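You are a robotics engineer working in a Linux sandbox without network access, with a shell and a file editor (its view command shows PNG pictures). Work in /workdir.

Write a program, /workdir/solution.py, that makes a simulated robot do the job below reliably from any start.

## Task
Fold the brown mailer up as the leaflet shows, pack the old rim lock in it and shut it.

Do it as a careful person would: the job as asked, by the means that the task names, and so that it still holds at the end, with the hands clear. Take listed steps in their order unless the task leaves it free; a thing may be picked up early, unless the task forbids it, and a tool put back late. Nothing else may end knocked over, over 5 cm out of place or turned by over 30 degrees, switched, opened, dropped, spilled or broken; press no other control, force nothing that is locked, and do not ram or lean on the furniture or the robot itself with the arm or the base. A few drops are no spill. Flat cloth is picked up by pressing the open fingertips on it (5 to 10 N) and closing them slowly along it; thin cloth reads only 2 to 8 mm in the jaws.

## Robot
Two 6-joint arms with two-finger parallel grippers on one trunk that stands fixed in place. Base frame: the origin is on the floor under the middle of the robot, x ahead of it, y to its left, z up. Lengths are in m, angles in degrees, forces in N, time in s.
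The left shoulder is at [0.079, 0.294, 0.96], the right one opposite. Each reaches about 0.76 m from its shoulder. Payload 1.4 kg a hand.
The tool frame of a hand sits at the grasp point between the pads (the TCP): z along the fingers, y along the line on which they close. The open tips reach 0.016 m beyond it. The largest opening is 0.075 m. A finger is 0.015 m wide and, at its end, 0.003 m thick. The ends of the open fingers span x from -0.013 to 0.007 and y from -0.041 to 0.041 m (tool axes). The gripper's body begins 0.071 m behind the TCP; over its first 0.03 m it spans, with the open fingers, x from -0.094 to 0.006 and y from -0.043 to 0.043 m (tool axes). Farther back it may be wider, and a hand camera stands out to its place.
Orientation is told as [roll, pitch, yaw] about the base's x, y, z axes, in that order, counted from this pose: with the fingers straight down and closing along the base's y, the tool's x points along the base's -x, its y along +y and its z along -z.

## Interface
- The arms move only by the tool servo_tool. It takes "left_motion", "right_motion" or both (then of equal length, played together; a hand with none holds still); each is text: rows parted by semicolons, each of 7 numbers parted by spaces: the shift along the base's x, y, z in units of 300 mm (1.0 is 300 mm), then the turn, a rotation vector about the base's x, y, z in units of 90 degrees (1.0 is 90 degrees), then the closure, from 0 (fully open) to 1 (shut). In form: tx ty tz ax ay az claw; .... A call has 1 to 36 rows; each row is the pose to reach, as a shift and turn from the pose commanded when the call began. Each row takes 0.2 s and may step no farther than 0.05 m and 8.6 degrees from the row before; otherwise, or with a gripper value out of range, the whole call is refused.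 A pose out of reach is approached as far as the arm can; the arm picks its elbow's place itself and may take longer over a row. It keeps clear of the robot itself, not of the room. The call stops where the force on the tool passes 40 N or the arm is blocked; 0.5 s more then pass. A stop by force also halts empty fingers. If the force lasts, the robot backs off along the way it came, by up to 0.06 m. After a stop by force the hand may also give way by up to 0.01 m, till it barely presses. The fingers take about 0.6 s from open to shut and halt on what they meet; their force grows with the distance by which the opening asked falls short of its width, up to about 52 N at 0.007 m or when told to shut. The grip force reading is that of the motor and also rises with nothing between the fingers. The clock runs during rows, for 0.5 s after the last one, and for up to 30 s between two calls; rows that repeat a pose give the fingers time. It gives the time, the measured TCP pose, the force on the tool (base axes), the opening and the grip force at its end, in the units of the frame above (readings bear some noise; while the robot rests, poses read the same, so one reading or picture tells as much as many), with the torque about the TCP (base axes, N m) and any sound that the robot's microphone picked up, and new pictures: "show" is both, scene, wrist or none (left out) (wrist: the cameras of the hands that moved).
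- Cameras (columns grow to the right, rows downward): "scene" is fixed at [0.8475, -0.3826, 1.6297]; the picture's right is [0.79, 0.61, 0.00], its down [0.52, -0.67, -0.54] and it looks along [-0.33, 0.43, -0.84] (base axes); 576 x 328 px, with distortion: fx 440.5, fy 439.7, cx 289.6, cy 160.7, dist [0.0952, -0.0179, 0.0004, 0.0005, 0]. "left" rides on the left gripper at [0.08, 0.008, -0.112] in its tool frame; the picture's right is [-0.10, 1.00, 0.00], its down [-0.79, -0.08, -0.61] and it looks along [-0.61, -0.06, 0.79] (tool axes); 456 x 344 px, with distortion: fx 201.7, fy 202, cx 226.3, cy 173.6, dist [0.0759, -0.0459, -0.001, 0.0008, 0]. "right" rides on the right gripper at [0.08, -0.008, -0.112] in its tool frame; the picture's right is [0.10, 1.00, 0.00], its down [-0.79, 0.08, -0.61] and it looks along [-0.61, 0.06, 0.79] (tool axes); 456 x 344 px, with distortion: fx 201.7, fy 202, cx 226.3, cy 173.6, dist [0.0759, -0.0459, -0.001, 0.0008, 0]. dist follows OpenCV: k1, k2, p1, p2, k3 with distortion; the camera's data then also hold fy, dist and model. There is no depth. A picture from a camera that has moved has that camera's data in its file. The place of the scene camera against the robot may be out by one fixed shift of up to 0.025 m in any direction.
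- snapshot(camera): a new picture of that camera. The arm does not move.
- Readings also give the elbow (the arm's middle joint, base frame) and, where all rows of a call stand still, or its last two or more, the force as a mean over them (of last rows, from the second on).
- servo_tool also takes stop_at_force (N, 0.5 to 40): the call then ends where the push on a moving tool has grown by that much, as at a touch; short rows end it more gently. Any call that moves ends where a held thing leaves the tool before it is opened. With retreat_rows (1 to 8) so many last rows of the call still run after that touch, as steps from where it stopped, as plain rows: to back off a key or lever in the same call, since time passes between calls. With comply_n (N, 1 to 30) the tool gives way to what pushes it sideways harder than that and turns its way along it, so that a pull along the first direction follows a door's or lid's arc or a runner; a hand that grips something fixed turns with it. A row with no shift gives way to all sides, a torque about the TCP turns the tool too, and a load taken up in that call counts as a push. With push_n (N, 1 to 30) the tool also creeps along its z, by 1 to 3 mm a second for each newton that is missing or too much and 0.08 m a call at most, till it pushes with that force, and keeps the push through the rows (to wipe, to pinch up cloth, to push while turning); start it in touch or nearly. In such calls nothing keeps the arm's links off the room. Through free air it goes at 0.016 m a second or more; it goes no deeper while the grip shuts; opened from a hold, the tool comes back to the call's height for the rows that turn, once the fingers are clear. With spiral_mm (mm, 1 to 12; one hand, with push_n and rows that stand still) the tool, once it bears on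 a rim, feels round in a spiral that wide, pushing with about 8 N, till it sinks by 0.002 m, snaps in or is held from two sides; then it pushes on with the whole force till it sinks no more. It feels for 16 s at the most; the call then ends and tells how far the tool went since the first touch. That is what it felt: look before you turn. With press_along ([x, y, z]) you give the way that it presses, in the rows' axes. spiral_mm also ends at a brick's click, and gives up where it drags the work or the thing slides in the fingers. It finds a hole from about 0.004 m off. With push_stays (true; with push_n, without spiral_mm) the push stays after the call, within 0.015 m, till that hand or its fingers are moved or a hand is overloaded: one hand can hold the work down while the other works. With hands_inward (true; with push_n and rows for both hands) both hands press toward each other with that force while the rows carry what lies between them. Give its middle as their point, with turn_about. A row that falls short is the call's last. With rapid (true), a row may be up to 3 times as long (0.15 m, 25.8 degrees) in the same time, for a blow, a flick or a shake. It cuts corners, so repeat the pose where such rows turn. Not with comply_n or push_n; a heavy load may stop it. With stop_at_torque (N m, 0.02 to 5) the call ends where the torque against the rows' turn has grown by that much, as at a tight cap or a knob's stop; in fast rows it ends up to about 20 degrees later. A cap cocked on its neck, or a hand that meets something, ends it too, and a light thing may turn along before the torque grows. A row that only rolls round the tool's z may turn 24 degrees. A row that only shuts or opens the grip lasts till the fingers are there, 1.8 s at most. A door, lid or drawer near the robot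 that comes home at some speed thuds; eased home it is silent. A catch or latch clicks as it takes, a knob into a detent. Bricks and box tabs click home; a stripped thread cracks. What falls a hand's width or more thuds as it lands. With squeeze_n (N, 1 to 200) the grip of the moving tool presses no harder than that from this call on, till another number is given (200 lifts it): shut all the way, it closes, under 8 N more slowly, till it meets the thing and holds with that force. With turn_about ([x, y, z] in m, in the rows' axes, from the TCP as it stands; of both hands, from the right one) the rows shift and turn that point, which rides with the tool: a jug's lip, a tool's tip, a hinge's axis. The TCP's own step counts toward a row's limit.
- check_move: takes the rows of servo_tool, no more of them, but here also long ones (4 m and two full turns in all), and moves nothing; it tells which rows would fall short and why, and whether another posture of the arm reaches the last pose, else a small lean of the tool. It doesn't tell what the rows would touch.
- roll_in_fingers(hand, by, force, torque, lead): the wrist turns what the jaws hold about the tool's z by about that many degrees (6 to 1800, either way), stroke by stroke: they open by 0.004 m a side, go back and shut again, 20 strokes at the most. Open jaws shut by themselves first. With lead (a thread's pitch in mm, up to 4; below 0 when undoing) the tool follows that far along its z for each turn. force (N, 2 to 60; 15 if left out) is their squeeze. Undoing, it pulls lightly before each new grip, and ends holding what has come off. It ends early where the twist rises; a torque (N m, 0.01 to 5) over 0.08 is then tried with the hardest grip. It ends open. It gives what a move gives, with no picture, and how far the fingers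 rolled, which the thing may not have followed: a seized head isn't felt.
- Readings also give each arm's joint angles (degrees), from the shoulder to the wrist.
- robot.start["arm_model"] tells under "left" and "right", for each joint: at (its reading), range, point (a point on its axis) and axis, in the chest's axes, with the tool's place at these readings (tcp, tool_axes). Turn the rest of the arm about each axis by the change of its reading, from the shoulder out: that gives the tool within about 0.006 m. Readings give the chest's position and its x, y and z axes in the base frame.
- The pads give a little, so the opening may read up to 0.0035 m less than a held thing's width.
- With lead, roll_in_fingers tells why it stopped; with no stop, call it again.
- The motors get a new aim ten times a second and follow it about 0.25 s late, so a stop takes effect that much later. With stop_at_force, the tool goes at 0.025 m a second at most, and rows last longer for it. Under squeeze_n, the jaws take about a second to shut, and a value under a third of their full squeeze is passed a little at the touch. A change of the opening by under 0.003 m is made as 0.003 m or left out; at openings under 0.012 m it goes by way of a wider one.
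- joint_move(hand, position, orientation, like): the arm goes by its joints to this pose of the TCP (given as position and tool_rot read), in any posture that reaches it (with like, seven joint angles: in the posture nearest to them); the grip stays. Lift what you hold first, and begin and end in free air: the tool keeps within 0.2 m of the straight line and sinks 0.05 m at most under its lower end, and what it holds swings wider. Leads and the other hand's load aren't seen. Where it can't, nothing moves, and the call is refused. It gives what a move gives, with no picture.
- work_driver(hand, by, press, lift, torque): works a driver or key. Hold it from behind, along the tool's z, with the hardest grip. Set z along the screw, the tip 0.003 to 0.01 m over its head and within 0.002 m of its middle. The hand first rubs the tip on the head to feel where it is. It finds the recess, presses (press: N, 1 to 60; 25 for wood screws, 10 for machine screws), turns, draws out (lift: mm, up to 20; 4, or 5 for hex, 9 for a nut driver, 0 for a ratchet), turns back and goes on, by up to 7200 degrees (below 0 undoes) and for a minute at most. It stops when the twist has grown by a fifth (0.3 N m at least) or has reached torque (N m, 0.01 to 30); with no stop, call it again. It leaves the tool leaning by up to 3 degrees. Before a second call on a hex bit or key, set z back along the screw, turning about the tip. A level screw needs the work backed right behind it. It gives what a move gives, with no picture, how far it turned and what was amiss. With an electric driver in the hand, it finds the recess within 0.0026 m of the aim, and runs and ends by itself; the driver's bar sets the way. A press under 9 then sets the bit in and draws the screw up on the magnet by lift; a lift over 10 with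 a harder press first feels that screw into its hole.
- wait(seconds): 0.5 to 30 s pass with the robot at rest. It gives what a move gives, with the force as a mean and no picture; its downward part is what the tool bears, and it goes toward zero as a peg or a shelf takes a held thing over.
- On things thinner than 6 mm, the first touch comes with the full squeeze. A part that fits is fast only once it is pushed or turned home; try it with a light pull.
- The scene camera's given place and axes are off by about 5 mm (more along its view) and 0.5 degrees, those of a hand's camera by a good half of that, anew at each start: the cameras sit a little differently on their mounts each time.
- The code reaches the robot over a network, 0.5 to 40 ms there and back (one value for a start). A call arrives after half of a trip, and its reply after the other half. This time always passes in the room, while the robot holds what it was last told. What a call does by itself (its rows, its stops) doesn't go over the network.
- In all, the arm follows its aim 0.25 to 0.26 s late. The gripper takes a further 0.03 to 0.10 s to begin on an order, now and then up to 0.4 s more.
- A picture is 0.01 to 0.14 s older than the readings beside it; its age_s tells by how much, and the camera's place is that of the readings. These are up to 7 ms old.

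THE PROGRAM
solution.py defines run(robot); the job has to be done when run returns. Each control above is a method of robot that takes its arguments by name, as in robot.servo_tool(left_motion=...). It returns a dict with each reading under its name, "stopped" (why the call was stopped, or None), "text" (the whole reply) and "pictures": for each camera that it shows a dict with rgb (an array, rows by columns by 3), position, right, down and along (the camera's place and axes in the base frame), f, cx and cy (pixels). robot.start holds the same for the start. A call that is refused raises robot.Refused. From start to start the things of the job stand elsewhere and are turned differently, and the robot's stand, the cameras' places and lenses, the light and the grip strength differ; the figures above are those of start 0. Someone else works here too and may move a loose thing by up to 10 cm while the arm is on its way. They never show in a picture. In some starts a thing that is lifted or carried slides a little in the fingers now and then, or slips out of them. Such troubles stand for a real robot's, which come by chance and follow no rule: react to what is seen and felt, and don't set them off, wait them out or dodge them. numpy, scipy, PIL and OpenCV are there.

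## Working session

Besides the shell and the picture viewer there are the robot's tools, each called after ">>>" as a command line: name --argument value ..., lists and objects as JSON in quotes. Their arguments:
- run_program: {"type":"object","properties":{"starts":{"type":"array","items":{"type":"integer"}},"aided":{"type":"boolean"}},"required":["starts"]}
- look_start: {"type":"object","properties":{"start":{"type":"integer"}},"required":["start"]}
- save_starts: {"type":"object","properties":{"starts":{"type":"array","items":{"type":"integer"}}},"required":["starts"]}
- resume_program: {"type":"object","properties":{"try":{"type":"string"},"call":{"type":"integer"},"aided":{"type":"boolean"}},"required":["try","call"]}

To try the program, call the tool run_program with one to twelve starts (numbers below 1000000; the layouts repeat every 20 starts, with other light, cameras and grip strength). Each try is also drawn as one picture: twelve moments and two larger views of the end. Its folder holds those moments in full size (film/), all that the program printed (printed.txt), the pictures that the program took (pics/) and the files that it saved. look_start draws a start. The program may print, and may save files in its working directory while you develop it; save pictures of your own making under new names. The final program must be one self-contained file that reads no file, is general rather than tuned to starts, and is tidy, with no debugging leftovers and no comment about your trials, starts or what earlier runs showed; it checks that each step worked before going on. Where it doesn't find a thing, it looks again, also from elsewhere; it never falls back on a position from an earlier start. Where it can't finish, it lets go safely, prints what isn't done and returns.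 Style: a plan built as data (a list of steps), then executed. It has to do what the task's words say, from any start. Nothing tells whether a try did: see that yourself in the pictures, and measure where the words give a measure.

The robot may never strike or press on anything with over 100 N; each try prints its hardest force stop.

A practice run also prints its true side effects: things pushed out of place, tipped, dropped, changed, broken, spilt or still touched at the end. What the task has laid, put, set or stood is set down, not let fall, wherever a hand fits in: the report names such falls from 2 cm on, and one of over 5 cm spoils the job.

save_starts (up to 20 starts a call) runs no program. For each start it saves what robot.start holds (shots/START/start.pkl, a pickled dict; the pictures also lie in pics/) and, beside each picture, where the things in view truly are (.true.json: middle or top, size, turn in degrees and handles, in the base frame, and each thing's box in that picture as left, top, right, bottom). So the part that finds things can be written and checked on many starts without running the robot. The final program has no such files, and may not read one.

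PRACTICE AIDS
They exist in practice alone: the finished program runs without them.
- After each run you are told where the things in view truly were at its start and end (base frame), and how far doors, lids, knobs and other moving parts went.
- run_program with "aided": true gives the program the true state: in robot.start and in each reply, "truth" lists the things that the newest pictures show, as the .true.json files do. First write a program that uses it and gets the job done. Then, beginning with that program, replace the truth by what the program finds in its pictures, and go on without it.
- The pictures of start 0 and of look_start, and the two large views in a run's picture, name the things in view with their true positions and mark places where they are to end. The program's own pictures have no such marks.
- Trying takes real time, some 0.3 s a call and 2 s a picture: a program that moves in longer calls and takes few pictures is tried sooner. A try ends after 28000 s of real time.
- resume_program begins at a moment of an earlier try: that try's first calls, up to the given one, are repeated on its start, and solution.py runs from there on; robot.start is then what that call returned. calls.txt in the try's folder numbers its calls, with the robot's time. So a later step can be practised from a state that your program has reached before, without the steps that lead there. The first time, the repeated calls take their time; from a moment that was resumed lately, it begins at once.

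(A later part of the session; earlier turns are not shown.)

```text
truly, at the end (base frame, m): brown mailer middle [0.344, 0.228, 0.741], turned 159.0 degrees; brown mailer inside top [0.342, 0.224, 0.743], turned 159.0 degrees; brown mailer right wall top middle [0.264, 0.258, 0.789], turned to 93.8 degrees (shut 90.0, open 0.0); brown mailer lid middle [0.344, 0.227, 0.787], turned to 91.5 degrees (shut 90.0, open 0.0); brown mailer right lid wing middle [0.272, 0.255, 0.77], turned to 91.2 degrees (shut 90.0, open 0.0); brown mailer right inner wall middle [0.268, 0.257, 0.766], turned to 85.4 degrees (shut 90.0, open 0.0); brown mailer right outer wall middle [0.261, 0.259, 0.766], turned to 89.4 degrees (shut 90.0, open 0.0); brown mailer back wall middle [0.326, 0.182, 0.766], turned to 91.3 degrees (shut 90.0, open 0.0); brown mailer front wall middle [0.362, 0.274, 0.765], turned to 89.2 degrees (shut 90.0, open 0.0); brown mailer tuck flap middle [0.361, 0.271, 0.764], turned to 87.9 degrees (shut 90.0, open 0.0); brown mailer left wall top middle [0.423, 0.197, 0.789], turned to 90.5 degrees (shut 90.0, open 0.0); brown mailer left lid wing middle [0.416, 0.199, 0.77], turned to 88.6 degrees (shut 90.0, open 0.0); brown mailer left inner wall middle [0.42, 0.198, 0.766], turned to 88.7 degrees (shut 90.0, open 0.0); brown mailer left outer wall middle [0.427, 0.196, 0.766], turned to 89.4 degrees (shut 90.0, open 0.0); mailer leaflet middle [0.258, 0.642, 0.873], turned -6.0 degrees
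truly, parts that move: brown mailer lid turns from 90 (shut) to 0 (open) degrees: -0 at the start, -43.4 to 91.5 on the way, 91.5 at the end; brown mailer back wall turns from 90 (shut) to 0 (open) degrees: -0 at the start, -0 to 160.9 on the way, 91.3 at the end; brown mailer left lid wing turns from 90 (shut) to 0 (open) degrees: 0 at the start, -1.4 to 150.7 on the way, 88.6 at the end; brown mailer left back ear turns from 90 (shut) to 0 (open) degrees: 0 at the start, -78.9 to 153.1 on the way, 89.4 at the end; brown mailer tuck flap turns from 90 (shut) to 0 (open) degrees: -0 at the start, -1.1 to 117.3 on the way, 87.9 at the end; brown mailer left outer wall turns from 90 (shut) to 0 (open) degrees: -0 at the start, -0 to 90.4 on the way, 89.4 at the end; brown mailer right lid wing turns from 90 (shut) to 0 (open) degrees: 0 at the start, 0 to 154.7 on the way, 91.2 at the end; brown mailer right back ear turns from 90 (shut) to 0 (open) degrees: 0 at the start, -78.9 to 153.7 on the way, 89.4 at the end
The lock is packed and the mailer is shut.

start 503: the program ran to its end; ended at 1049 s after 709 calls; force stops 0; side effects: none; picture: runs/112_start503/film.png
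truly, at the start (base frame, m): brown mailer middle [0.392, -0.008, 0.741], turned -16.0 degrees; old rim lock middle [0.588, -0.172, 0.75], turned 35.0 degrees; brown mailer inside top [0.393, -0.004, 0.743], turned -16.0 degrees; brown mailer left back ear middle [0.31, 0.09, 0.741], turned to 0.0 degrees (shut 90.0, open 0.0); brown mailer left lid wing middle [0.341, 0.159, 0.741], turned to 0.0 degrees (shut 90.0, open 0.0); brown mailer left outer wall middle [0.284, 0.023, 0.741], turned to -0.0 degrees (shut 90.0, open 0.0); brown mailer left wall top middle [0.258, 0.03, 0.741], turned to -0.0 degrees (shut 90.0, open 0.0); brown mailer back wall middle [0.412, 0.063, 0.741], turned to -0.0 degrees (shut 90.0, open 0.0); brown mailer left inner wall middle [0.232, 0.037, 0.741], turned to 0.0 degrees (shut 90.0, open 0.0); brown mailer lid middle [0.432, 0.132, 0.741], turned to -0.0 degrees (shut 90.0, open 0.0); brown mailer left front ear middle [0.271, -0.048, 0.741], turned to -0.0 degrees (shut 90.0, open 0.0); brown mailer tuck flap middle [0.45, 0.198, 0.741], turned to -0.0 degrees (shut 90.0, open 0.0); brown mailer front wall middle [0.373, -0.078, 0.741], turned to 0.0 degrees (shut 90.0, open 0.0); brown mailer right lid wing middle [0.522, 0.108, 0.741], turned to 0.0 degrees (shut 90.0, open 0.0); brown mailer right back ear middle [0.514, 0.033, 0.741], turned to 0.0 degrees (shut 90.0, open 0.0); brown mailer right outer wall middle [0.501, -0.038, 0.741], turned to -0.0 degrees (shut 90.0, open 0.0)
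truly, at the end (base frame, m): brown mailer middle [0.342, 0.033, 0.741], turned -120.0 degrees; brown mailer inside top [0.345, 0.031, 0.743], turned -120.0 degrees; brown mailer right wall top middle [0.299, -0.041, 0.789], turned to 91.8 degrees (shut 90.0, open 0.0); brown mailer right outer wall middle [0.297, -0.044, 0.766], turned to 89.4 degrees (shut 90.0, open 0.0); brown mailer right lid wing middle [0.303, -0.034, 0.77], turned to 88.6 degrees (shut 90.0, open 0.0); brown mailer right inner wall middle [0.301, -0.037, 0.766], turned to 87.3 degrees (shut 90.0, open 0.0); brown mailer lid middle [0.342, 0.032, 0.787], turned to 91.4 degrees (shut 90.0, open 0.0); brown mailer front wall middle [0.299, 0.058, 0.765], turned to 89.1 degrees (shut 90.0, open 0.0); brown mailer tuck flap middle [0.301, 0.056, 0.764], turned to 88.0 degrees (shut 90.0, open 0.0); brown mailer left wall top middle [0.385, 0.106, 0.79], turned to 88.0 degrees (shut 90.0, open 0.0); brown mailer back wall middle [0.384, 0.008, 0.766], turned to 91.4 degrees (shut 90.0, open 0.0); brown mailer left inner wall middle [0.383, 0.103, 0.766], turned to 91.2 degrees (shut 90.0, open 0.0); brown mailer left outer wall middle [0.387, 0.109, 0.766], turned to 89.4 degrees (shut 90.0, open 0.0)
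truly, parts that move: brown mailer left back ear turns from 90 (shut) to 0 (open) degrees: 0 at the start, -76.4 to 162.3 on the way, 89.4 at the end; brown mailer left lid wing turns from 90 (shut) to 0 (open) degrees: 0 at the start, -3.3 to 161.8 on the way, 96 at the end; brown mailer left outer wall turns from 90 (shut) to 0 (open) degrees: -0 at the start, -1.5 to 90.2 on the way, 89.4 at the end; brown mailer left wall top turns from 90 (shut) to 0 (open) degrees: -0 at the start, -0 to 91.7 on the way, 88 at the end; brown mailer back wall turns from 90 (shut) to 0 (open) degrees: -0 at the start, -0 to 160 on the way, 91.4 at the end; brown mailer left inner wall turns from 90 (shut) to 0 (open) degrees: 0 at the start, 0 to 111.4 on the way, 91.2 at the end; brown mailer lid turns from 90 (shut) to 0 (open) degrees: -0 at the start, -40.9 to 91.4 on the way, 91.4 at the end; brown mailer left front ear turns from 90 (shut) to 0 (open) degrees: -0 at the start, -0 to 161 on the way, 89.4 at the end
pack the lock: stopped in row 5 (right hand): the held thing left the tool; the commanded pose is now the measured one
The lock is packed and the mailer is shut.

start 504: the program ran to its end; ended at 1022 s after 678 calls; force stops 0; side effects: none; picture: runs/112_start504/film.png
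truly, at the start (base frame, m): brown mailer middle [0.291, 0.089, 0.741], turned -10.0 degrees; old rim lock middle [0.548, -0.124, 0.75], turned 168.0 degrees; brown mailer inside top [0.292, 0.093, 0.743], turned -10.0 degrees; brown mailer lid middle [0.316, 0.233, 0.741], turned to -0.0 degrees (shut 90.0, open 0.0); brown mailer back wall middle [0.304, 0.162, 0.741], turned to -0.0 degrees (shut 90.0, open 0.0); brown mailer tuck flap middle [0.328, 0.3, 0.741], turned to -0.0 degrees (shut 90.0, open 0.0); brown mailer right lid wing middle [0.409, 0.217, 0.741], turned to 0.0 degrees (shut 90.0, open 0.0); brown mailer left lid wing middle [0.224, 0.249, 0.741], turned to 0.0 degrees (shut 90.0, open 0.0); brown mailer right back ear middle [0.408, 0.142, 0.741], turned to 0.0 degrees (shut 90.0, open 0.0); brown mailer left back ear middle [0.199, 0.178, 0.741], turned to 0.0 degrees (shut 90.0, open 0.0); brown mailer right outer wall middle [0.402, 0.07, 0.741], turned to -0.0 degrees (shut 90.0, open 0.0); brown mailer left outer wall middle [0.181, 0.108, 0.741], turned to -0.0 degrees (shut 90.0, open 0.0); brown mailer right wall top middle [0.429, 0.065, 0.741], turned to 0.0 degrees (shut 90.0, open 0.0); brown mailer left wall top middle [0.154, 0.113, 0.741], turned to -0.0 degrees (shut 90.0, open 0.0); brown mailer right inner wall middle [0.455, 0.061, 0.741], turned to 0.0 degrees (shut 90.0, open 0.0); brown mailer front wall middle [0.279, 0.017, 0.741], turned to 0.0 degrees (shut 90.0, open 0.0)
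truly, at the end (base frame, m): brown mailer middle [0.38, 0.093, 0.741], turned -139.0 degrees; brown mailer inside top [0.383, 0.09, 0.743], turned -139.0 degrees; brown mailer right wall top middle [0.316, 0.037, 0.79], turned to 88.0 degrees (shut 90.0, open 0.0); brown mailer lid middle [0.38, 0.093, 0.787], turned to 91.4 degrees (shut 90.0, open 0.0); brown mailer front wall middle [0.347, 0.131, 0.765], turned to 89.1 degrees (shut 90.0, open 0.0); brown mailer tuck flap middle [0.349, 0.128, 0.764], turned to 88.0 degrees (shut 90.0, open 0.0); brown mailer right lid wing middle [0.322, 0.042, 0.77], turned to 88.6 degrees (shut 90.0, open 0.0); brown mailer right inner wall middle [0.319, 0.039, 0.766], turned to 91.2 degrees (shut 90.0, open 0.0); brown mailer right outer wall middle [0.313, 0.035, 0.766], turned to 89.4 degrees (shut 90.0, open 0.0); brown mailer left wall top middle [0.444, 0.149, 0.789], turned to 93.4 degrees (shut 90.0, open 0.0); brown mailer back wall middle [0.412, 0.056, 0.766], turned to 91.4 degrees (shut 90.0, open 0.0); brown mailer left inner wall middle [0.442, 0.146, 0.766], turned to 85.7 degrees (shut 90.0, open 0.0); brown mailer left outer wall middle [0.447, 0.151, 0.766], turned to 89.4 degrees (shut 90.0, open 0.0); mailer leaflet middle [0.592, 0.341, 0.873], turned -51.0 degrees
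truly, parts that move: brown mailer lid turns from 90 (shut) to 0 (open) degrees: -0 at the start, -41.4 to 91.4 on the way, 91.4 at the end; brown mailer back wall turns from 90 (shut) to 0 (open) degrees: -0 at the start, -0 to 159.9 on the way, 91.4 at the end; brown mailer tuck flap turns from 90 (shut) to 0 (open) degrees: -0 at the start, -0 to 118.9 on the way, 88 at the end; brown mailer right lid wing turns from 90 (shut) to 0 (open) degrees: 0 at the start, -3.4 to 150.3 on the way, 88.6 at the end; brown mailer left lid wing turns from 90 (shut) to 0 (open) degrees: 0 at the start, -0.2 to 148.7 on the way, 88.6 at the end; brown mailer right back ear turns from 90 (shut) to 0 (open) degrees: 0 at the start, -76 to 144 on the way, 89.4 at the end; brown mailer left back ear turns from 90 (shut) to 0 (open) degrees: 0 at the start, -76 to 153.2 on the way, 89.4 at the end; brown mailer right outer wall turns from 90 (shut) to 0 (open) degrees: -0 at the start, -0 to 90.4 on the way, 89.4 at the end
pack the lock: stopped in row 5 (right hand): the held thing left the tool; the commanded pose is now the measured one
The lock is packed and the mailer is shut.

start 505: the program ran to its end; ended at 969 s after 636 calls; force stops 0; side effects: none; picture: runs/112_start505/film.png
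truly, at the start (base frame, m): brown mailer middle [0.281, 0.072, 0.741], turned -9.0 degrees; old rim lock middle [0.527, -0.156, 0.75], turned -155.0 degrees; brown mailer inside top [0.281, 0.076, 0.743], turned -9.0 degrees; brown mailer back wall middle [0.292, 0.145, 0.741], turned to -0.0 degrees (shut 90.0, open 0.0); brown mailer lid middle [0.303, 0.216, 0.741], turned to -0.0 degrees (shut 90.0, open 0.0); brown mailer right back ear middle [0.397, 0.127, 0.741], turned to 0.0 degrees (shut 90.0, open 0.0); brown mailer left back ear middle [0.187, 0.159, 0.741], turned to 0.0 degrees (shut 90.0, open 0.0); brown mailer right lid wing middle [0.396, 0.203, 0.741], turned to 0.0 degrees (shut 90.0, open 0.0); brown mailer left lid wing middle [0.21, 0.231, 0.741], turned to 0.0 degrees (shut 90.0, open 0.0); brown mailer tuck flap middle [0.313, 0.283, 0.741], turned to -0.0 degrees (shut 90.0, open 0.0); brown mailer right outer wall middle [0.392, 0.055, 0.741], turned to -0.0 degrees (shut 90.0, open 0.0); brown mailer left outer wall middle [0.17, 0.089, 0.741], turned to -0.0 degrees (shut 90.0, open 0.0); brown mailer front wall middle [0.27, 0.0, 0.741], turned to 0.0 degrees (shut 90.0, open 0.0); brown mailer right wall top middle [0.419, 0.051, 0.741], turned to 0.0 degrees (shut 90.0, open 0.0); brown mailer left wall top middle [0.143, 0.093, 0.741], turned to -0.0 degrees (shut 90.0, open 0.0); brown mailer right inner wall middle [0.445, 0.047, 0.741], turned to 0.0 degrees (shut 90.0, open 0.0)
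truly, at the end (base frame, m): brown mailer inside top [0.354, 0.054, 0.743], turned -51.0 degrees; brown mailer left wall top middle [0.297, 0.118, 0.789], turned to 93.9 degrees (shut 90.0, open 0.0); brown mailer lid middle [0.351, 0.052, 0.787], turned to 91.5 degrees (shut 90.0, open 0.0); brown mailer back wall middle [0.389, 0.082, 0.766], turned to 91.3 degrees (shut 90.0, open 0.0); brown mailer left inner wall middle [0.3, 0.115, 0.766], turned to 85.2 degrees (shut 90.0, open 0.0); brown mailer left outer wall middle [0.295, 0.121, 0.766], turned to 89.4 degrees (shut 90.0, open 0.0); brown mailer right wall top middle [0.404, -0.015, 0.789], turned to 90.2 degrees (shut 90.0, open 0.0); brown mailer front wall middle [0.312, 0.02, 0.765], turned to 89.2 degrees (shut 90.0, open 0.0); brown mailer right lid wing middle [0.399, -0.009, 0.77], turned to 88.6 degrees (shut 90.0, open 0.0); brown mailer right inner wall middle [0.402, -0.012, 0.766], turned to 89.0 degrees (shut 90.0, open 0.0); brown mailer right outer wall middle [0.406, -0.018, 0.766], turned to 89.4 degrees (shut 90.0, open 0.0); mailer leaflet middle [0.611, 0.327, 0.873], turned -45.0 degrees
truly, parts that move: brown mailer back wall turns from 90 (shut) to 0 (open) degrees: -0 at the start, -0 to 160.4 on the way, 91.3 at the end; brown mailer lid turns from 90 (shut) to 0 (open) degrees: -0 at the start, -42.4 to 91.5 on the way, 91.5 at the end; brown mailer right back ear turns from 90 (shut) to 0 (open) degrees: 0 at the start, -77.9 to 144.3 on the way, 89.4 at the end; brown mailer left back ear turns from 90 (shut) to 0 (open) degrees: 0 at the start, -77.9 to 158.1 on the way, 89.4 at the end; brown mailer right lid wing turns from 90 (shut) to 0 (open) degrees: 0 at the start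, -1.2 to 145.5 on the way, 88.6 at the end; brown mailer left lid wing turns from 90 (shut) to 0 (open) degrees: 0 at the start, 0 to 157.9 on the way, 93.1 at the end; brown mailer tuck flap turns from 90 (shut) to 0 (open) degrees: -0 at the start, -0 to 114.8 on the way, 88 at the end; brown mailer right outer wall turns from 90 (shut) to 0 (open) degrees: -0 at the start, -0 to 90.1 on the way, 89.4 at the end
The lock is packed and the mailer is shut.

start 506: the program ran to its end; ended at 1197 s after 804 calls; force stops 0; side effects: none; picture: runs/112_start506/film.png
truly, at the start (base frame, m): brown mailer middle [0.44, 0.062, 0.741], turned -20.0 degrees; old rim lock middle [0.625, -0.109, 0.75], turned -138.0 degrees; brown mailer inside top [0.441, 0.065, 0.743], turned -20.0 degrees; brown mailer left inner wall middle [0.283, 0.118, 0.741], turned to 0.0 degrees (shut 90.0, open 0.0); brown mailer left wall top middle [0.308, 0.109, 0.741], turned to -0.0 degrees (shut 90.0, open 0.0); brown mailer left outer wall middle [0.334, 0.1, 0.741], turned to -0.0 degrees (shut 90.0, open 0.0); brown mailer left back ear middle [0.365, 0.165, 0.741], turned to 0.0 degrees (shut 90.0, open 0.0); brown mailer left front ear middle [0.315, 0.03, 0.741], turned to -0.0 degrees (shut 90.0, open 0.0); brown mailer left lid wing middle [0.401, 0.231, 0.741], turned to 0.0 degrees (shut 90.0, open 0.0); brown mailer back wall middle [0.465, 0.131, 0.741], turned to -0.0 degrees (shut 90.0, open 0.0); brown mailer front wall middle [0.415, -0.007, 0.741], turned to 0.0 degrees (shut 90.0, open 0.0); brown mailer lid middle [0.489, 0.198, 0.741], turned to -0.0 degrees (shut 90.0, open 0.0); brown mailer tuck flap middle [0.513, 0.262, 0.741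], turned to -0.0 degrees (shut 90.0, open 0.0); brown mailer right back ear middle [0.564, 0.093, 0.741], turned to 0.0 degrees (shut 90.0, open 0.0); brown mailer right outer wall middle [0.546, 0.023, 0.741], turned to -0.0 degrees (shut 90.0, open 0.0); brown mailer right lid wing middle [0.578, 0.167, 0.741], turned to 0.0 degrees (shut 90.0, open 0.0)
truly, at the end (base frame, m): brown mailer inside top [0.432, 0.09, 0.743], turned 144.0 degrees; brown mailer right wall top middle [0.366, 0.143, 0.789], turned to 89.5 degrees (shut 90.0, open 0.0); brown mailer right lid wing middle [0.372, 0.138, 0.77], turned to 88.6 degrees (shut 90.0, open 0.0); brown mailer right inner wall middle [0.369, 0.141, 0.766], turned to 89.7 degrees (shut 90.0, open 0.0); brown mailer right outer wall middle [0.363, 0.145, 0.766], turned to 89.4 degrees (shut 90.0, open 0.0); brown mailer lid middle [0.435, 0.093, 0.787], turned to 91.3 degrees (shut 90.0, open 0.0); brown mailer front wall middle [0.464, 0.133, 0.765], turned to 89.0 degrees (shut 90.0, open 0.0); brown mailer tuck flap middle [0.462, 0.131, 0.764], turned to 88.1 degrees (shut 90.0, open 0.0); brown mailer back wall middle [0.406, 0.053, 0.766], turned to 91.5 degrees (shut 90.0, open 0.0); brown mailer left wall top middle [0.504, 0.043, 0.789], turned to 89.3 degrees (shut 90.0, open 0.0); brown mailer left lid wing middle [0.497, 0.047, 0.77], turned to 88.6 degrees (shut 90.0, open 0.0); brown mailer left inner wall middle [0.501, 0.045, 0.766], turned to 89.8 degrees (shut 90.0, open 0.0); brown mailer left outer wall middle [0.506, 0.041, 0.766], turned to 89.4 degrees (shut 90.0, open 0.0); mailer leaflet middle [0.564, 0.433, 0.873], turned -35.0 degrees
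truly, parts that move: brown mailer left inner wall turns from 90 (shut) to 0 (open) degrees: 0 at the start, 0 to 111.2 on the way, 89.8 at the end; brown mailer left wall top turns from 90 (shut) to 0 (open) degrees: -0 at the start, -0 to 89.4 on the way, 89.3 at the end; brown mailer left outer wall turns from 90 (shut) to 0 (open) degrees: -0 at the start, -0 to 90.4 on the way, 89.4 at the end; brown mailer left back ear turns from 90 (shut) to 0 (open) degrees: 0 at the start, -78.9 to 158.4 on the way, 89.4 at the end; brown mailer left front ear turns from 90 (shut) to 0 (open) degrees: -0 at the start, -0 to 160.8 on the way, 89.4 at the end; brown mailer left lid wing turns from 90 (shut) to 0 (open) degrees: 0 at the start, 0 to 146 on the way, 88.6 at the end; brown mailer back wall turns from 90 (shut) to 0 (open) degrees: -0 at the start, -0 to 160.8 on the way, 91.5 at the end; brown mailer front wall turns from 90 (shut) to 0 (open) degrees: 0 at the start, -0.4 to 116.9 on the way, 89 at the end
The lock is packed and the mailer is shut.

start 507: the program ran to its end; ended at 1140 s after 749 calls; force stops 0; side effects: none; picture: runs/112_start507/film.png
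truly, at the start (base frame, m): brown mailer middle [0.365, 0.064, 0.741], turned -69.0 degrees; old rim lock middle [0.539, -0.122, 0.75], turned -48.0 degrees; brown mailer inside top [0.369, 0.066, 0.743], turned -69.0 degrees; brown mailer left outer wall middle [0.324, 0.169, 0.741], turned to -0.0 degrees (shut 90.0, open 0.0); brown mailer left wall top middle [0.314, 0.194, 0.741], turned to -0.0 degrees (shut 90.0, open 0.0); brown mailer left back ear middle [0.394, 0.189, 0.741], turned to 0.0 degrees (shut 90.0, open 0.0); brown mailer left inner wall middle [0.305, 0.219, 0.741], turned to 0.0 degrees (shut 90.0, open 0.0); brown mailer left front ear middle [0.259, 0.137, 0.741], turned to -0.0 degrees (shut 90.0, open 0.0); brown mailer left lid wing middle [0.467, 0.205, 0.741], turned to 0.0 degrees (shut 90.0, open 0.0); brown mailer back wall middle [0.434, 0.091, 0.741], turned to -0.0 degrees (shut 90.0, open 0.0); brown mailer front wall middle [0.297, 0.038, 0.741], turned to 0.0 degrees (shut 90.0, open 0.0); mailer leaflet middle [0.474, 0.394, 0.873], turned -31.0 degrees; brown mailer lid middle [0.501, 0.117, 0.741], turned to -0.0 degrees (shut 90.0, open 0.0); brown mailer tuck flap middle [0.564, 0.141, 0.741], turned to -0.0 degrees (shut 90.0, open 0.0); brown mailer right back ear middle [0.471, -0.009, 0.741], turned to 0.0 degrees (shut 90.0, open 0.0); brown mailer right outer wall middle [0.406, -0.041, 0.741], turned to -0.0 degrees (shut 90.0, open 0.0)
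truly, at the end (base frame, m): brown mailer middle [0.306, 0.032, 0.741], turned 57.0 degrees; brown mailer inside top [0.302, 0.035, 0.743], turned 57.0 degrees; brown mailer right wall top middle [0.352, 0.104, 0.789], turned to 93.3 degrees (shut 90.0, open 0.0); brown mailer right lid wing middle [0.347, 0.098, 0.77], turned to 88.6 degrees (shut 90.0, open 0.0); brown mailer right outer wall middle [0.354, 0.107, 0.766], turned to 89.4 degrees (shut 90.0, open 0.0); brown mailer right inner wall middle [0.35, 0.101, 0.766], turned to 85.8 degrees (shut 90.0, open 0.0); brown mailer lid middle [0.305, 0.033, 0.787], turned to 91.4 degrees (shut 90.0, open 0.0); brown mailer back wall middle [0.265, 0.059, 0.766], turned to 91.4 degrees (shut 90.0, open 0.0); brown mailer left wall top middle [0.26, -0.039, 0.789], turned to 91.6 degrees (shut 90.0, open 0.0); brown mailer tuck flap middle [0.345, 0.007, 0.764], turned to 88.0 degrees (shut 90.0, open 0.0); brown mailer front wall middle [0.348, 0.006, 0.765], turned to 89.1 degrees (shut 90.0, open 0.0); brown mailer left outer wall middle [0.258, -0.042, 0.766], turned to 89.4 degrees (shut 90.0, open 0.0); brown mailer left inner wall middle [0.262, -0.036, 0.766], turned to 87.6 degrees (shut 90.0, open 0.0); mailer leaflet middle [0.474, 0.394, 0.873], turned -31.0 degrees
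truly, parts that move: brown mailer left outer wall turns from 90 (shut) to 0 (open) degrees: -0 at the start, -2.8 to 90.5 on the way, 89.4 at the end; brown mailer left wall top turns from 90 (shut) to 0 (open) degrees: -0 at the start, -1.1 to 98.5 on the way, 91.6 at the end; brown mailer left back ear turns from 90 (shut) to 0 (open) degrees: 0 at the start, -76.8 to 164.8 on the way, 89.4 at the end; brown mailer left inner wall turns from 90 (shut) to 0 (open) degrees: 0 at the start, -1.1 to 111.7 on the way, 87.6 at the end; brown mailer left front ear turns from 90 (shut) to 0 (open) degrees: -0 at the start, -0 to 154.6 on the way, 89.4 at the end; brown mailer left lid wing turns from 90 (shut) to 0 (open) degrees: 0 at the start, -1.5 to 152.2 on the way, 89.8 at the end; brown mailer back wall turns from 90 (shut) to 0 (open) degrees: -0 at the start, -0 to 160.1 on the way, 91.4 at the end; brown mailer front wall turns from 90 (shut) to 0 (open) degrees: 0 at the start, 0 to 116.5 on the way, 89.1 at the end
The lock is packed and the mailer is shut.

start 508: the program ran to its end; ended at 1171 s after 805 calls; force stops 0; side effects: none; picture: runs/112_start508/film.png
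truly, at the start (base frame, m): brown mailer middle [0.247, 0.28, 0.741], turned -25.0 degrees; old rim lock middle [0.545, 0.376, 0.75], turned -109.0 degrees; brown mailer inside top [0.248, 0.284, 0.743], turned -25.0 degrees; brown mailer right front ear middle [0.312, 0.17, 0.741], turned to -0.0 degrees (shut 90.0, open 0.0); brown mailer back wall middle [0.278, 0.347, 0.741], turned to -0.0 degrees (shut 90.0, open 0.0); brown mailer front wall middle [0.216, 0.214, 0.741], turned to 0.0 degrees (shut 90.0, open 0.0); brown mailer right outer wall middle [0.349, 0.232, 0.741], turned to -0.0 degrees (shut 90.0, open 0.0); brown mailer right back ear middle [0.373, 0.3, 0.741], turned to 0.0 degrees (shut 90.0, open 0.0); brown mailer left outer wall middle [0.145, 0.328, 0.741], turned to -0.0 degrees (shut 90.0, open 0.0); brown mailer lid middle [0.309, 0.412, 0.741], turned to -0.0 degrees (shut 90.0, open 0.0); brown mailer left back ear middle [0.182, 0.391, 0.741], turned to 0.0 degrees (shut 90.0, open 0.0); brown mailer right wall top middle [0.373, 0.221, 0.741], turned to 0.0 degrees (shut 90.0, open 0.0); brown mailer left front ear middle [0.12, 0.26, 0.741], turned to -0.0 degrees (shut 90.0, open 0.0); brown mailer left wall top middle [0.12, 0.34, 0.741], turned to -0.0 degrees (shut 90.0, open 0.0); brown mailer right lid wing middle [0.394, 0.373, 0.741], turned to 0.0 degrees (shut 90.0, open 0.0); brown mailer right inner wall middle [0.397, 0.209, 0.741], turned to 0.0 degrees (shut 90.0, open 0.0)
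truly, at the end (base frame, m): brown mailer middle [0.36, 0.286, 0.741], turned 173.0 degrees; brown mailer inside top [0.359, 0.282, 0.743], turned 173.0 degrees; brown mailer right wall top middle [0.275, 0.297, 0.789], turned to 93.2 degrees (shut 90.0, open 0.0); brown mailer lid middle [0.36, 0.286, 0.787], turned to 91.5 degrees (shut 90.0, open 0.0); brown mailer right lid wing middle [0.283, 0.295, 0.77], turned to 88.6 degrees (shut 90.0, open 0.0); brown mailer right inner wall middle [0.279, 0.296, 0.766], turned to 85.9 degrees (shut 90.0, open 0.0); brown mailer right outer wall middle [0.272, 0.297, 0.766], turned to 89.4 degrees (shut 90.0, open 0.0); brown mailer front wall middle [0.366, 0.336, 0.765], turned to 89.2 degrees (shut 90.0, open 0.0); brown mailer tuck flap middle [0.365, 0.333, 0.764], turned to 87.9 degrees (shut 90.0, open 0.0); brown mailer back wall middle [0.354, 0.238, 0.766], turned to 91.3 degrees (shut 90.0, open 0.0); brown mailer left wall top middle [0.444, 0.276, 0.79], turned to 88.2 degrees (shut 90.0, open 0.0); brown mailer left lid wing middle [0.436, 0.276, 0.77], turned to 88.9 degrees (shut 90.0, open 0.0); brown mailer left inner wall middle [0.44, 0.276, 0.766], turned to 90.9 degrees (shut 90.0, open 0.0); brown mailer left outer wall middle [0.448, 0.275, 0.766], turned to 89.4 degrees (shut 90.0, open 0.0); mailer leaflet middle [0.389, 0.668, 0.873], turned -18.0 degrees
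truly, parts that move: brown mailer right front ear turns from 90 (shut) to 0 (open) degrees: -0 at the start, -0 to 156.8 on the way, 89.4 at the end; brown mailer back wall turns from 90 (shut) to 0 (open) degrees: -0 at the start, -0 to 160.7 on the way, 91.3 at the end; brown mailer front wall turns from 90 (shut) to 0 (open) degrees: 0 at the start, 0 to 114.3 on the way, 89.2 at the end; brown mailer right outer wall turns from 90 (shut) to 0 (open) degrees: -0 at the start, -0.2 to 90.5 on the way, 89.4 at the end; brown mailer right back ear turns from 90 (shut) to 0 (open) degrees: 0 at the start, -78.7 to 159.4 on the way, 89.4 at the end; brown mailer left outer wall turns from 90 (shut) to 0 (open) degrees: -0 at the start, -5.6 to 90.1 on the way, 89.4 at the end; brown mailer lid turns from 90 (shut) to 0 (open) degrees: -0 at the start, -44.1 to 91.5 on the way, 91.5 at the end; brown mailer left back ear turns from 90 (shut) to 0 (open) degrees: 0 at the start, -78.7 to 160.1 on the way, 89.4 at the end
fold the left back ear in: the card did not give way
The lock is packed and the mailer is shut.

start 509: the program ran to its end; ended at 1019 s after 703 calls; force stops 0; side effects: none; picture: runs/112_start509/film.png
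truly, at the start (base frame, m): brown mailer middle [0.371, 0.319, 0.741], turned 46.0 degrees; old rim lock middle [0.599, 0.306, 0.75], turned 164.0 degrees; brown mailer inside top [0.368, 0.322, 0.743], turned 46.0 degrees; brown mailer left inner wall middle [0.254, 0.2, 0.741], turned to 0.0 degrees (shut 90.0, open 0.0); brown mailer left front ear middle [0.348, 0.193, 0.741], turned to -0.0 degrees (shut 90.0, open 0.0); brown mailer left wall top middle [0.273, 0.219, 0.741], turned to -0.0 degrees (shut 90.0, open 0.0); brown mailer left outer wall middle [0.292, 0.239, 0.741], turned to -0.0 degrees (shut 90.0, open 0.0); brown mailer back wall middle [0.318, 0.37, 0.741], turned to -0.0 degrees (shut 90.0, open 0.0); brown mailer lid middle [0.267, 0.421, 0.741], turned to -0.0 degrees (shut 90.0, open 0.0); brown mailer left lid wing middle [0.2, 0.354, 0.741], turned to 0.0 degrees (shut 90.0, open 0.0); brown mailer left back ear middle [0.245, 0.294, 0.741], turned to 0.0 degrees (shut 90.0, open 0.0); brown mailer tuck flap middle [0.218, 0.468, 0.741], turned to -0.0 degrees (shut 90.0, open 0.0); brown mailer right lid wing middle [0.332, 0.489, 0.741], turned to 0.0 degrees (shut 90.0, open 0.0); brown mailer right back ear middle [0.393, 0.445, 0.741], turned to 0.0 degrees (shut 90.0, open 0.0); brown mailer right outer wall middle [0.449, 0.399, 0.741], turned to -0.0 degrees (shut 90.0, open 0.0); mailer leaflet middle [0.241, 0.647, 0.873], turned -1.0 degrees
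truly, at the end (base frame, m): brown mailer middle [0.352, 0.224, 0.741], turned 160.0 degrees; brown mailer inside top [0.35, 0.221, 0.743], turned 160.0 degrees; brown mailer right wall top middle [0.271, 0.254, 0.79], turned to 88.1 degrees (shut 90.0, open 0.0); brown mailer lid middle [0.351, 0.224, 0.787], turned to 91.5 degrees (shut 90.0, open 0.0); brown mailer right lid wing middle [0.279, 0.251, 0.77], turned to 88.6 degrees (shut 90.0, open 0.0); brown mailer right inner wall middle [0.275, 0.252, 0.766], turned to 91.1 degrees (shut 90.0, open 0.0); brown mailer right outer wall middle [0.268, 0.255, 0.766], turned to 89.4 degrees (shut 90.0, open 0.0); brown mailer back wall middle [0.335, 0.178, 0.766], turned to 91.3 degrees (shut 90.0, open 0.0); brown mailer front wall middle [0.369, 0.271, 0.765], turned to 89.2 degrees (shut 90.0, open 0.0); brown mailer tuck flap middle [0.367, 0.268, 0.764], turned to 87.9 degrees (shut 90.0, open 0.0); brown mailer left wall top middle [0.432, 0.195, 0.789], turned to 91.3 degrees (shut 90.0, open 0.0); brown mailer left lid wing middle [0.424, 0.197, 0.77], turned to 88.6 degrees (shut 90.0, open 0.0); brown mailer left inner wall middle [0.428, 0.196, 0.766], turned to 87.9 degrees (shut 90.0, open 0.0); brown mailer left outer wall middle [0.435, 0.194, 0.766], turned to 89.4 degrees (shut 90.0, open 0.0); mailer leaflet middle [0.241, 0.647, 0.873], turned -1.0 degrees
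truly, parts that move: brown mailer left inner wall turns from 90 (shut) to 0 (open) degrees: 0 at the start, 0 to 111.8 on the way, 87.9 at the end; brown mailer left front ear turns from 90 (shut) to 0 (open) degrees: -0 at the start, -0 to 157.1 on the way, 89.4 at the end; brown mailer left wall top turns from 90 (shut) to 0 (open) degrees: -0 at the start, -0 to 92.9 on the way, 91.3 at the end; brown mailer left outer wall turns from 90 (shut) to 0 (open) degrees: -0 at the start, -0 to 90 on the way, 89.4 at the end; brown mailer back wall turns from 90 (shut) to 0 (open) degrees: -0 at the start, -0 to 160.5 on the way, 91.3 at the end; brown mailer lid turns from 90 (shut) to 0 (open) degrees: -0 at the start, -43.1 to 91.5 on the way, 91.5 at the end; brown mailer left lid wing turns from 90 (shut) to 0 (open) degrees: 0 at the start, -1.5 to 145.9 on the way, 88.6 at the end; brown mailer left back ear turns from 90 (shut) to 0 (open) degrees: 0 at the start, -78 to 152.5 on the way, 89.4 at the end
break the back crease: stopped in row 1 (right hand): the arm was blocked (hand on something outside); the commanded pose is now the measured one
break the back crease: stopped in row 1 (right hand): the arm was blocked (hand on something outside); the commanded pose is now the measured one
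break the back crease: stopped in row 1 (right hand): the arm was blocked (hand on something outside); the commanded pose is now the measured one
The lock is packed and the mailer is shut.
```

View /workdir/runs/112_start501/film.png

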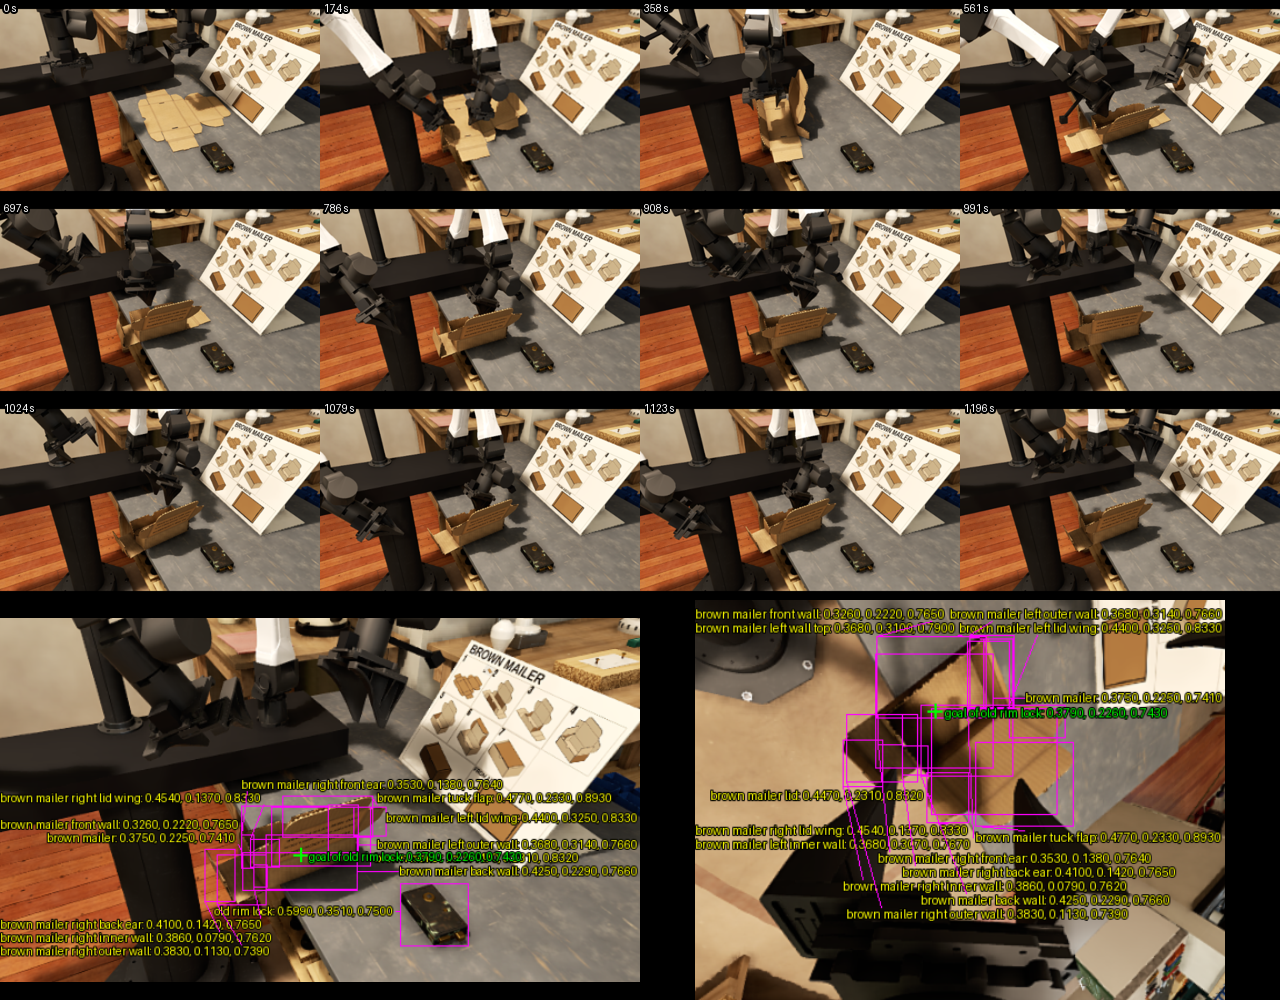

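```bash
cd /workdir; cp -r src /tmp/src_112; cp solution.py /tmp/solution_112.py; ls runs/112_start501; ls runs/112_start501/pics | wc -l; sed -n '330,480p' runs/112_start501/calls.txt | cut -c1-170
```

```text
calls.txt
film
film.png
pics
printed.txt
solution.py
486
330 512.9 s servo_tool
331 513.6 s servo_tool
332 514.6 s servo_tool
333 515.3 s servo_tool
334 516.1 s servo_tool
335 516.8 s servo_tool
336 517.5 s servo_tool
337 518.5 s servo_tool
338 519.2 s servo_tool
339 520.2 s servo_tool
340 520.9 s servo_tool
341 521.6 s servo_tool
342 522.4 s servo_tool
343 529.1 s servo_tool
344 535.3 s servo_tool
345 539.1 s servo_tool
346 540.1 s servo_tool
347 541.8 s servo_tool
348 543.0 s servo_tool
349 545.9 s servo_tool
350 546.0 s snapshot
351 546.0 s snapshot
352 546.1 s snapshot
353 550.9 s servo_tool
354 550.9 s snapshot
355 550.9 s snapshot
356 551.0 s snapshot
357 553.6 s servo_tool
358 554.4 s servo_tool
359 557.1 s servo_tool
360 558.2 s servo_tool
361 561.2 s servo_tool
362 561.2 s snapshot
363 561.2 s snapshot
364 561.3 s snapshot
365 564.0 s servo_tool
366 566.9 s servo_tool
367 567.7 s servo_tool
368 568.4 s servo_tool
369 569.1 s servo_tool
370 569.9 s servo_tool
371 576.6 s servo_tool
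372 579.2 s servo_tool
373 582.2 s servo_tool
374 583.1 s servo_tool
375 585.1 s servo_tool
376 586.2 s servo_tool
377 589.1 s servo_tool
378 589.2 s snapshot
379 589.2 s snapshot
380 589.3 s snapshot
381 594.1 s servo_tool
382 594.1 s snapshot
383 594.2 s snapshot
384 594.2 s snapshot
385 596.8 s servo_tool
386 597.6 s servo_tool
387 600.3 s servo_tool
388 601.8 s servo_tool
389 604.7 s servo_tool
390 604.7 s snapshot
391 604.8 s snapshot
392 604.9 s snapshot
393 607.8 s servo_tool
394 609.7 s servo_tool
395 611.3 s servo_tool
396 615.8 s servo_tool
397 616.8 s servo_tool
398 617.5 s servo_tool
399 619.3 s servo_tool
400 620.6 s servo_tool
401 621.4 s servo_tool
402 622.1 s servo_tool
403 622.9 s joint_move
404 623.6 s servo_tool
405 624.4 s servo_tool
406 625.7 s servo_tool
407 627.5 s servo_tool
408 628.2 s servo_tool
409 629.1 s servo_tool
410 630.9 s servo_tool
411 634.6 s servo_tool
412 637.6 s servo_tool
413 637.6 s snapshot
414 637.7 s snapshot
415 637.7 s snapshot
416 644.8 s servo_tool
417 644.9 s snapshot
418 644.9 s snapshot
419 645.0 s snapshot
420 647.6 s servo_tool
421 648.3 s servo_tool
422 651.0 s servo_tool
423 652.4 s servo_tool
424 655.3 s servo_tool
425 655.4 s snapshot
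426 655.4 s snapshot
427 655.5 s snapshot
428 658.3 s servo_tool
429 660.2 s servo_tool
430 661.8 s servo_tool
431 666.3 s servo_tool
432 667.3 s servo_tool
433 668.0 s servo_tool
434 668.9 s servo_tool
435 669.6 s servo_tool
436 671.4 s servo_tool
437 673.1 s servo_tool
438 673.9 s servo_tool
439 674.8 s servo_tool
440 676.5 s servo_tool
441 680.3 s servo_tool
442 683.2 s servo_tool
443 683.3 s snapshot
444 683.3 s snapshot
445 683.4 s snapshot
446 687.3 s snapshot
447 687.4 s snapshot
448 687.4 s snapshot
449 693.7 s servo_tool
450 696.7 s servo_tool
451 696.7 s snapshot
452 696.8 s snapshot
453 696.8 s snapshot
454 699.5 s servo_tool
455 700.2 s servo_tool
456 703.5 s servo_tool
457 704.4 s servo_tool
458 705.8 s servo_tool
459 706.5 s servo_tool
460 707.6 s servo_tool
461 709.0 s servo_tool
462 711.9 s servo_tool
463 712.0 s snapshot
464 712.0 s snapshot
465 712.1 s snapshot
466 716.4 s servo_tool
467 721.8 s servo_tool
468 721.8 s snapshot
469 721.9 s snapshot
470 721.9 s snapshot
471 724.6 s servo_tool
472 725.3 s servo_tool
473 728.0 s servo_tool
474 729.4 s servo_tool
475 732.5 s servo_tool
476 732.6 s snapshot
477 732.6 s snapshot
478 732.7 s snapshot
479 735.5 s servo_tool
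480 737.5 s servo_tool
```

```bash
cd /workdir && ls runs/112_start501/film; ls runs/112_start501/pics | grep png | tail -100 | tr '\n' ' '; cat mont.py; cat runs/112_start501/printed.txt | head -3; sed -n '480,560p' runs/112_start501/calls.txt | awk '{printf "%s:%s:%s ",$1,$2,substr($4,1,4)}'
```

```text
00_0s.png
01_174s.png
02_358s.png
03_561s.png
04_697s.png
05_786s.png
06_908s.png
07_991s.png
08_1024s.png
09_1079s.png
10_1123s.png
11_1196s.png
484_scene.png 494_left.png 495_right.png 496_scene.png 499_left.png 500_right.png 501_scene.png 507_left.png 508_right.png 509_scene.png 529_left.png 530_right.png 531_scene.png 533_left.png 534_right.png 535_scene.png 541_left.png 542_right.png 543_scene.png 559_left.png 560_right.png 561_scene.png 563_left.png 564_right.png 565_scene.png 571_left.png 572_right.png 573_scene.png 589_left.png 590_right.png 591_scene.png 593_left.png 594_right.png 595_scene.png 601_left.png 602_right.png 603_scene.png 619_left.png 620_right.png 621_scene.png 623_left.png 624_right.png 625_scene.png 631_left.png 632_right.png 633_scene.png 649_left.png 650_right.png 651_scene.png 653_left.png 654_right.png 655_scene.png 661_left.png 662_right.png 663_scene.png 679_left.png 680_right.png 681_scene.png 682_left.png 683_right.png 684_scene.png 687_left.png 688_right.png 689_scene.png 699_left.png 700_right.png 701_scene.png 703_left.png 704_right.png 705_scene.png 711_left.png 712_right.png 713_scene.png 729_left.png 730_right.png 731_scene.png 733_left.png 734_right.png 735_scene.png 741_left.png 742_right.png 743_scene.png 759_left.png 760_right.png 761_scene.png 763_left.png 764_right.png 765_scene.png 771_left.png 772_right.png 773_scene.png 789_left.png 790_right.png 791_scene.png 793_left.png 794_right.png 795_scene.png 801_left.png 802_right.png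 803_scene.png import sys,cv2,numpy as np,glob
d=glob.glob('runs/'+sys.argv[1]+'*')[0]; cols=int(sys.argv[2]); ims=[]
for n in sys.argv[3:]:
    f=glob.glob('%s/pics/%03d_*.png'%(d,int(n)))
    im=cv2.imread(f[0]) if f else np.zeros((344,456,3),np.uint8)
    if im.shape[1]>456: im=im[:,60:516]
    im=cv2.copyMakeBorder(im,0,344-im.shape[0],0,0,0); cv2.putText(im,n,(5,20),0,.6,(0,255,255),2); ims.append(im)
while len(ims)%cols: ims.append(ims[0]*0)
cv2.imwrite('/tmp/m.png',np.vstack([np.hstack(ims[i:i+cols]) for i in range(0,len(ims),cols)]))
roll the left side wall over: a pose was out of reach
roll the left side wall over: the side wall is not between the fingers
roll the right side wall over: the side wall is not between the fingers
480:737.5:serv 481:739.0:serv 482:743.6:serv 483:744.8:serv 484:745.5:serv 485:747.3:serv 486:749.8:serv 487:751.6:serv 488:753.1:serv 489:754.5:serv 490:756.8:serv 491:757.9:serv 492:758.9:serv 493:762.3:serv 494:763.5:serv 495:765.5:serv 496:766.6:serv 497:769.5:serv 498:769.6:snap 499:769.6:snap 500:769.7:snap 501:774.0:serv 502:774.1:snap 503:774.1:snap 504:774.2:snap 505:776.8:serv 506:777.5:serv 507:781.0:serv 508:782.3:serv 509:785.9:serv 510:785.9:snap 511:786.0:snap 512:786.0:snap 513:788.8:serv 514:790.8:serv 515:792.3:serv 516:796.9:serv 517:797.8:serv 518:798.6:serv 519:799.3:serv 520:800.0:serv 521:801.4:serv 522:803.1:serv 523:803.9:serv 524:804.8:serv 525:806.5:serv 526:809.9:serv 527:813.0:serv 528:813.0:snap 529:813.1:snap 530:813.1:snap 531:818.6:serv 532:818.7:snap 533:818.7:snap 534:818.8:snap 535:821.3:serv 536:822.0:serv 537:824.8:serv 538:826.1:serv 539:829.1:serv 540:829.1:snap 541:829.1:snap 542:829.2:snap 543:832.2:serv 544:834.2:serv 545:835.7:serv 546:840.3:serv 547:841.5:serv 548:842.3:serv 549:843.0:serv 550:843.7:serv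 551:845.5:serv 552:847.2:serv 553:848.0:serv 554:848.9:serv 555:850.7:serv 556:854.3:serv 557:857.2:serv 558:857.3:snap 559:857.3:snap 560:857.4:snap 
```

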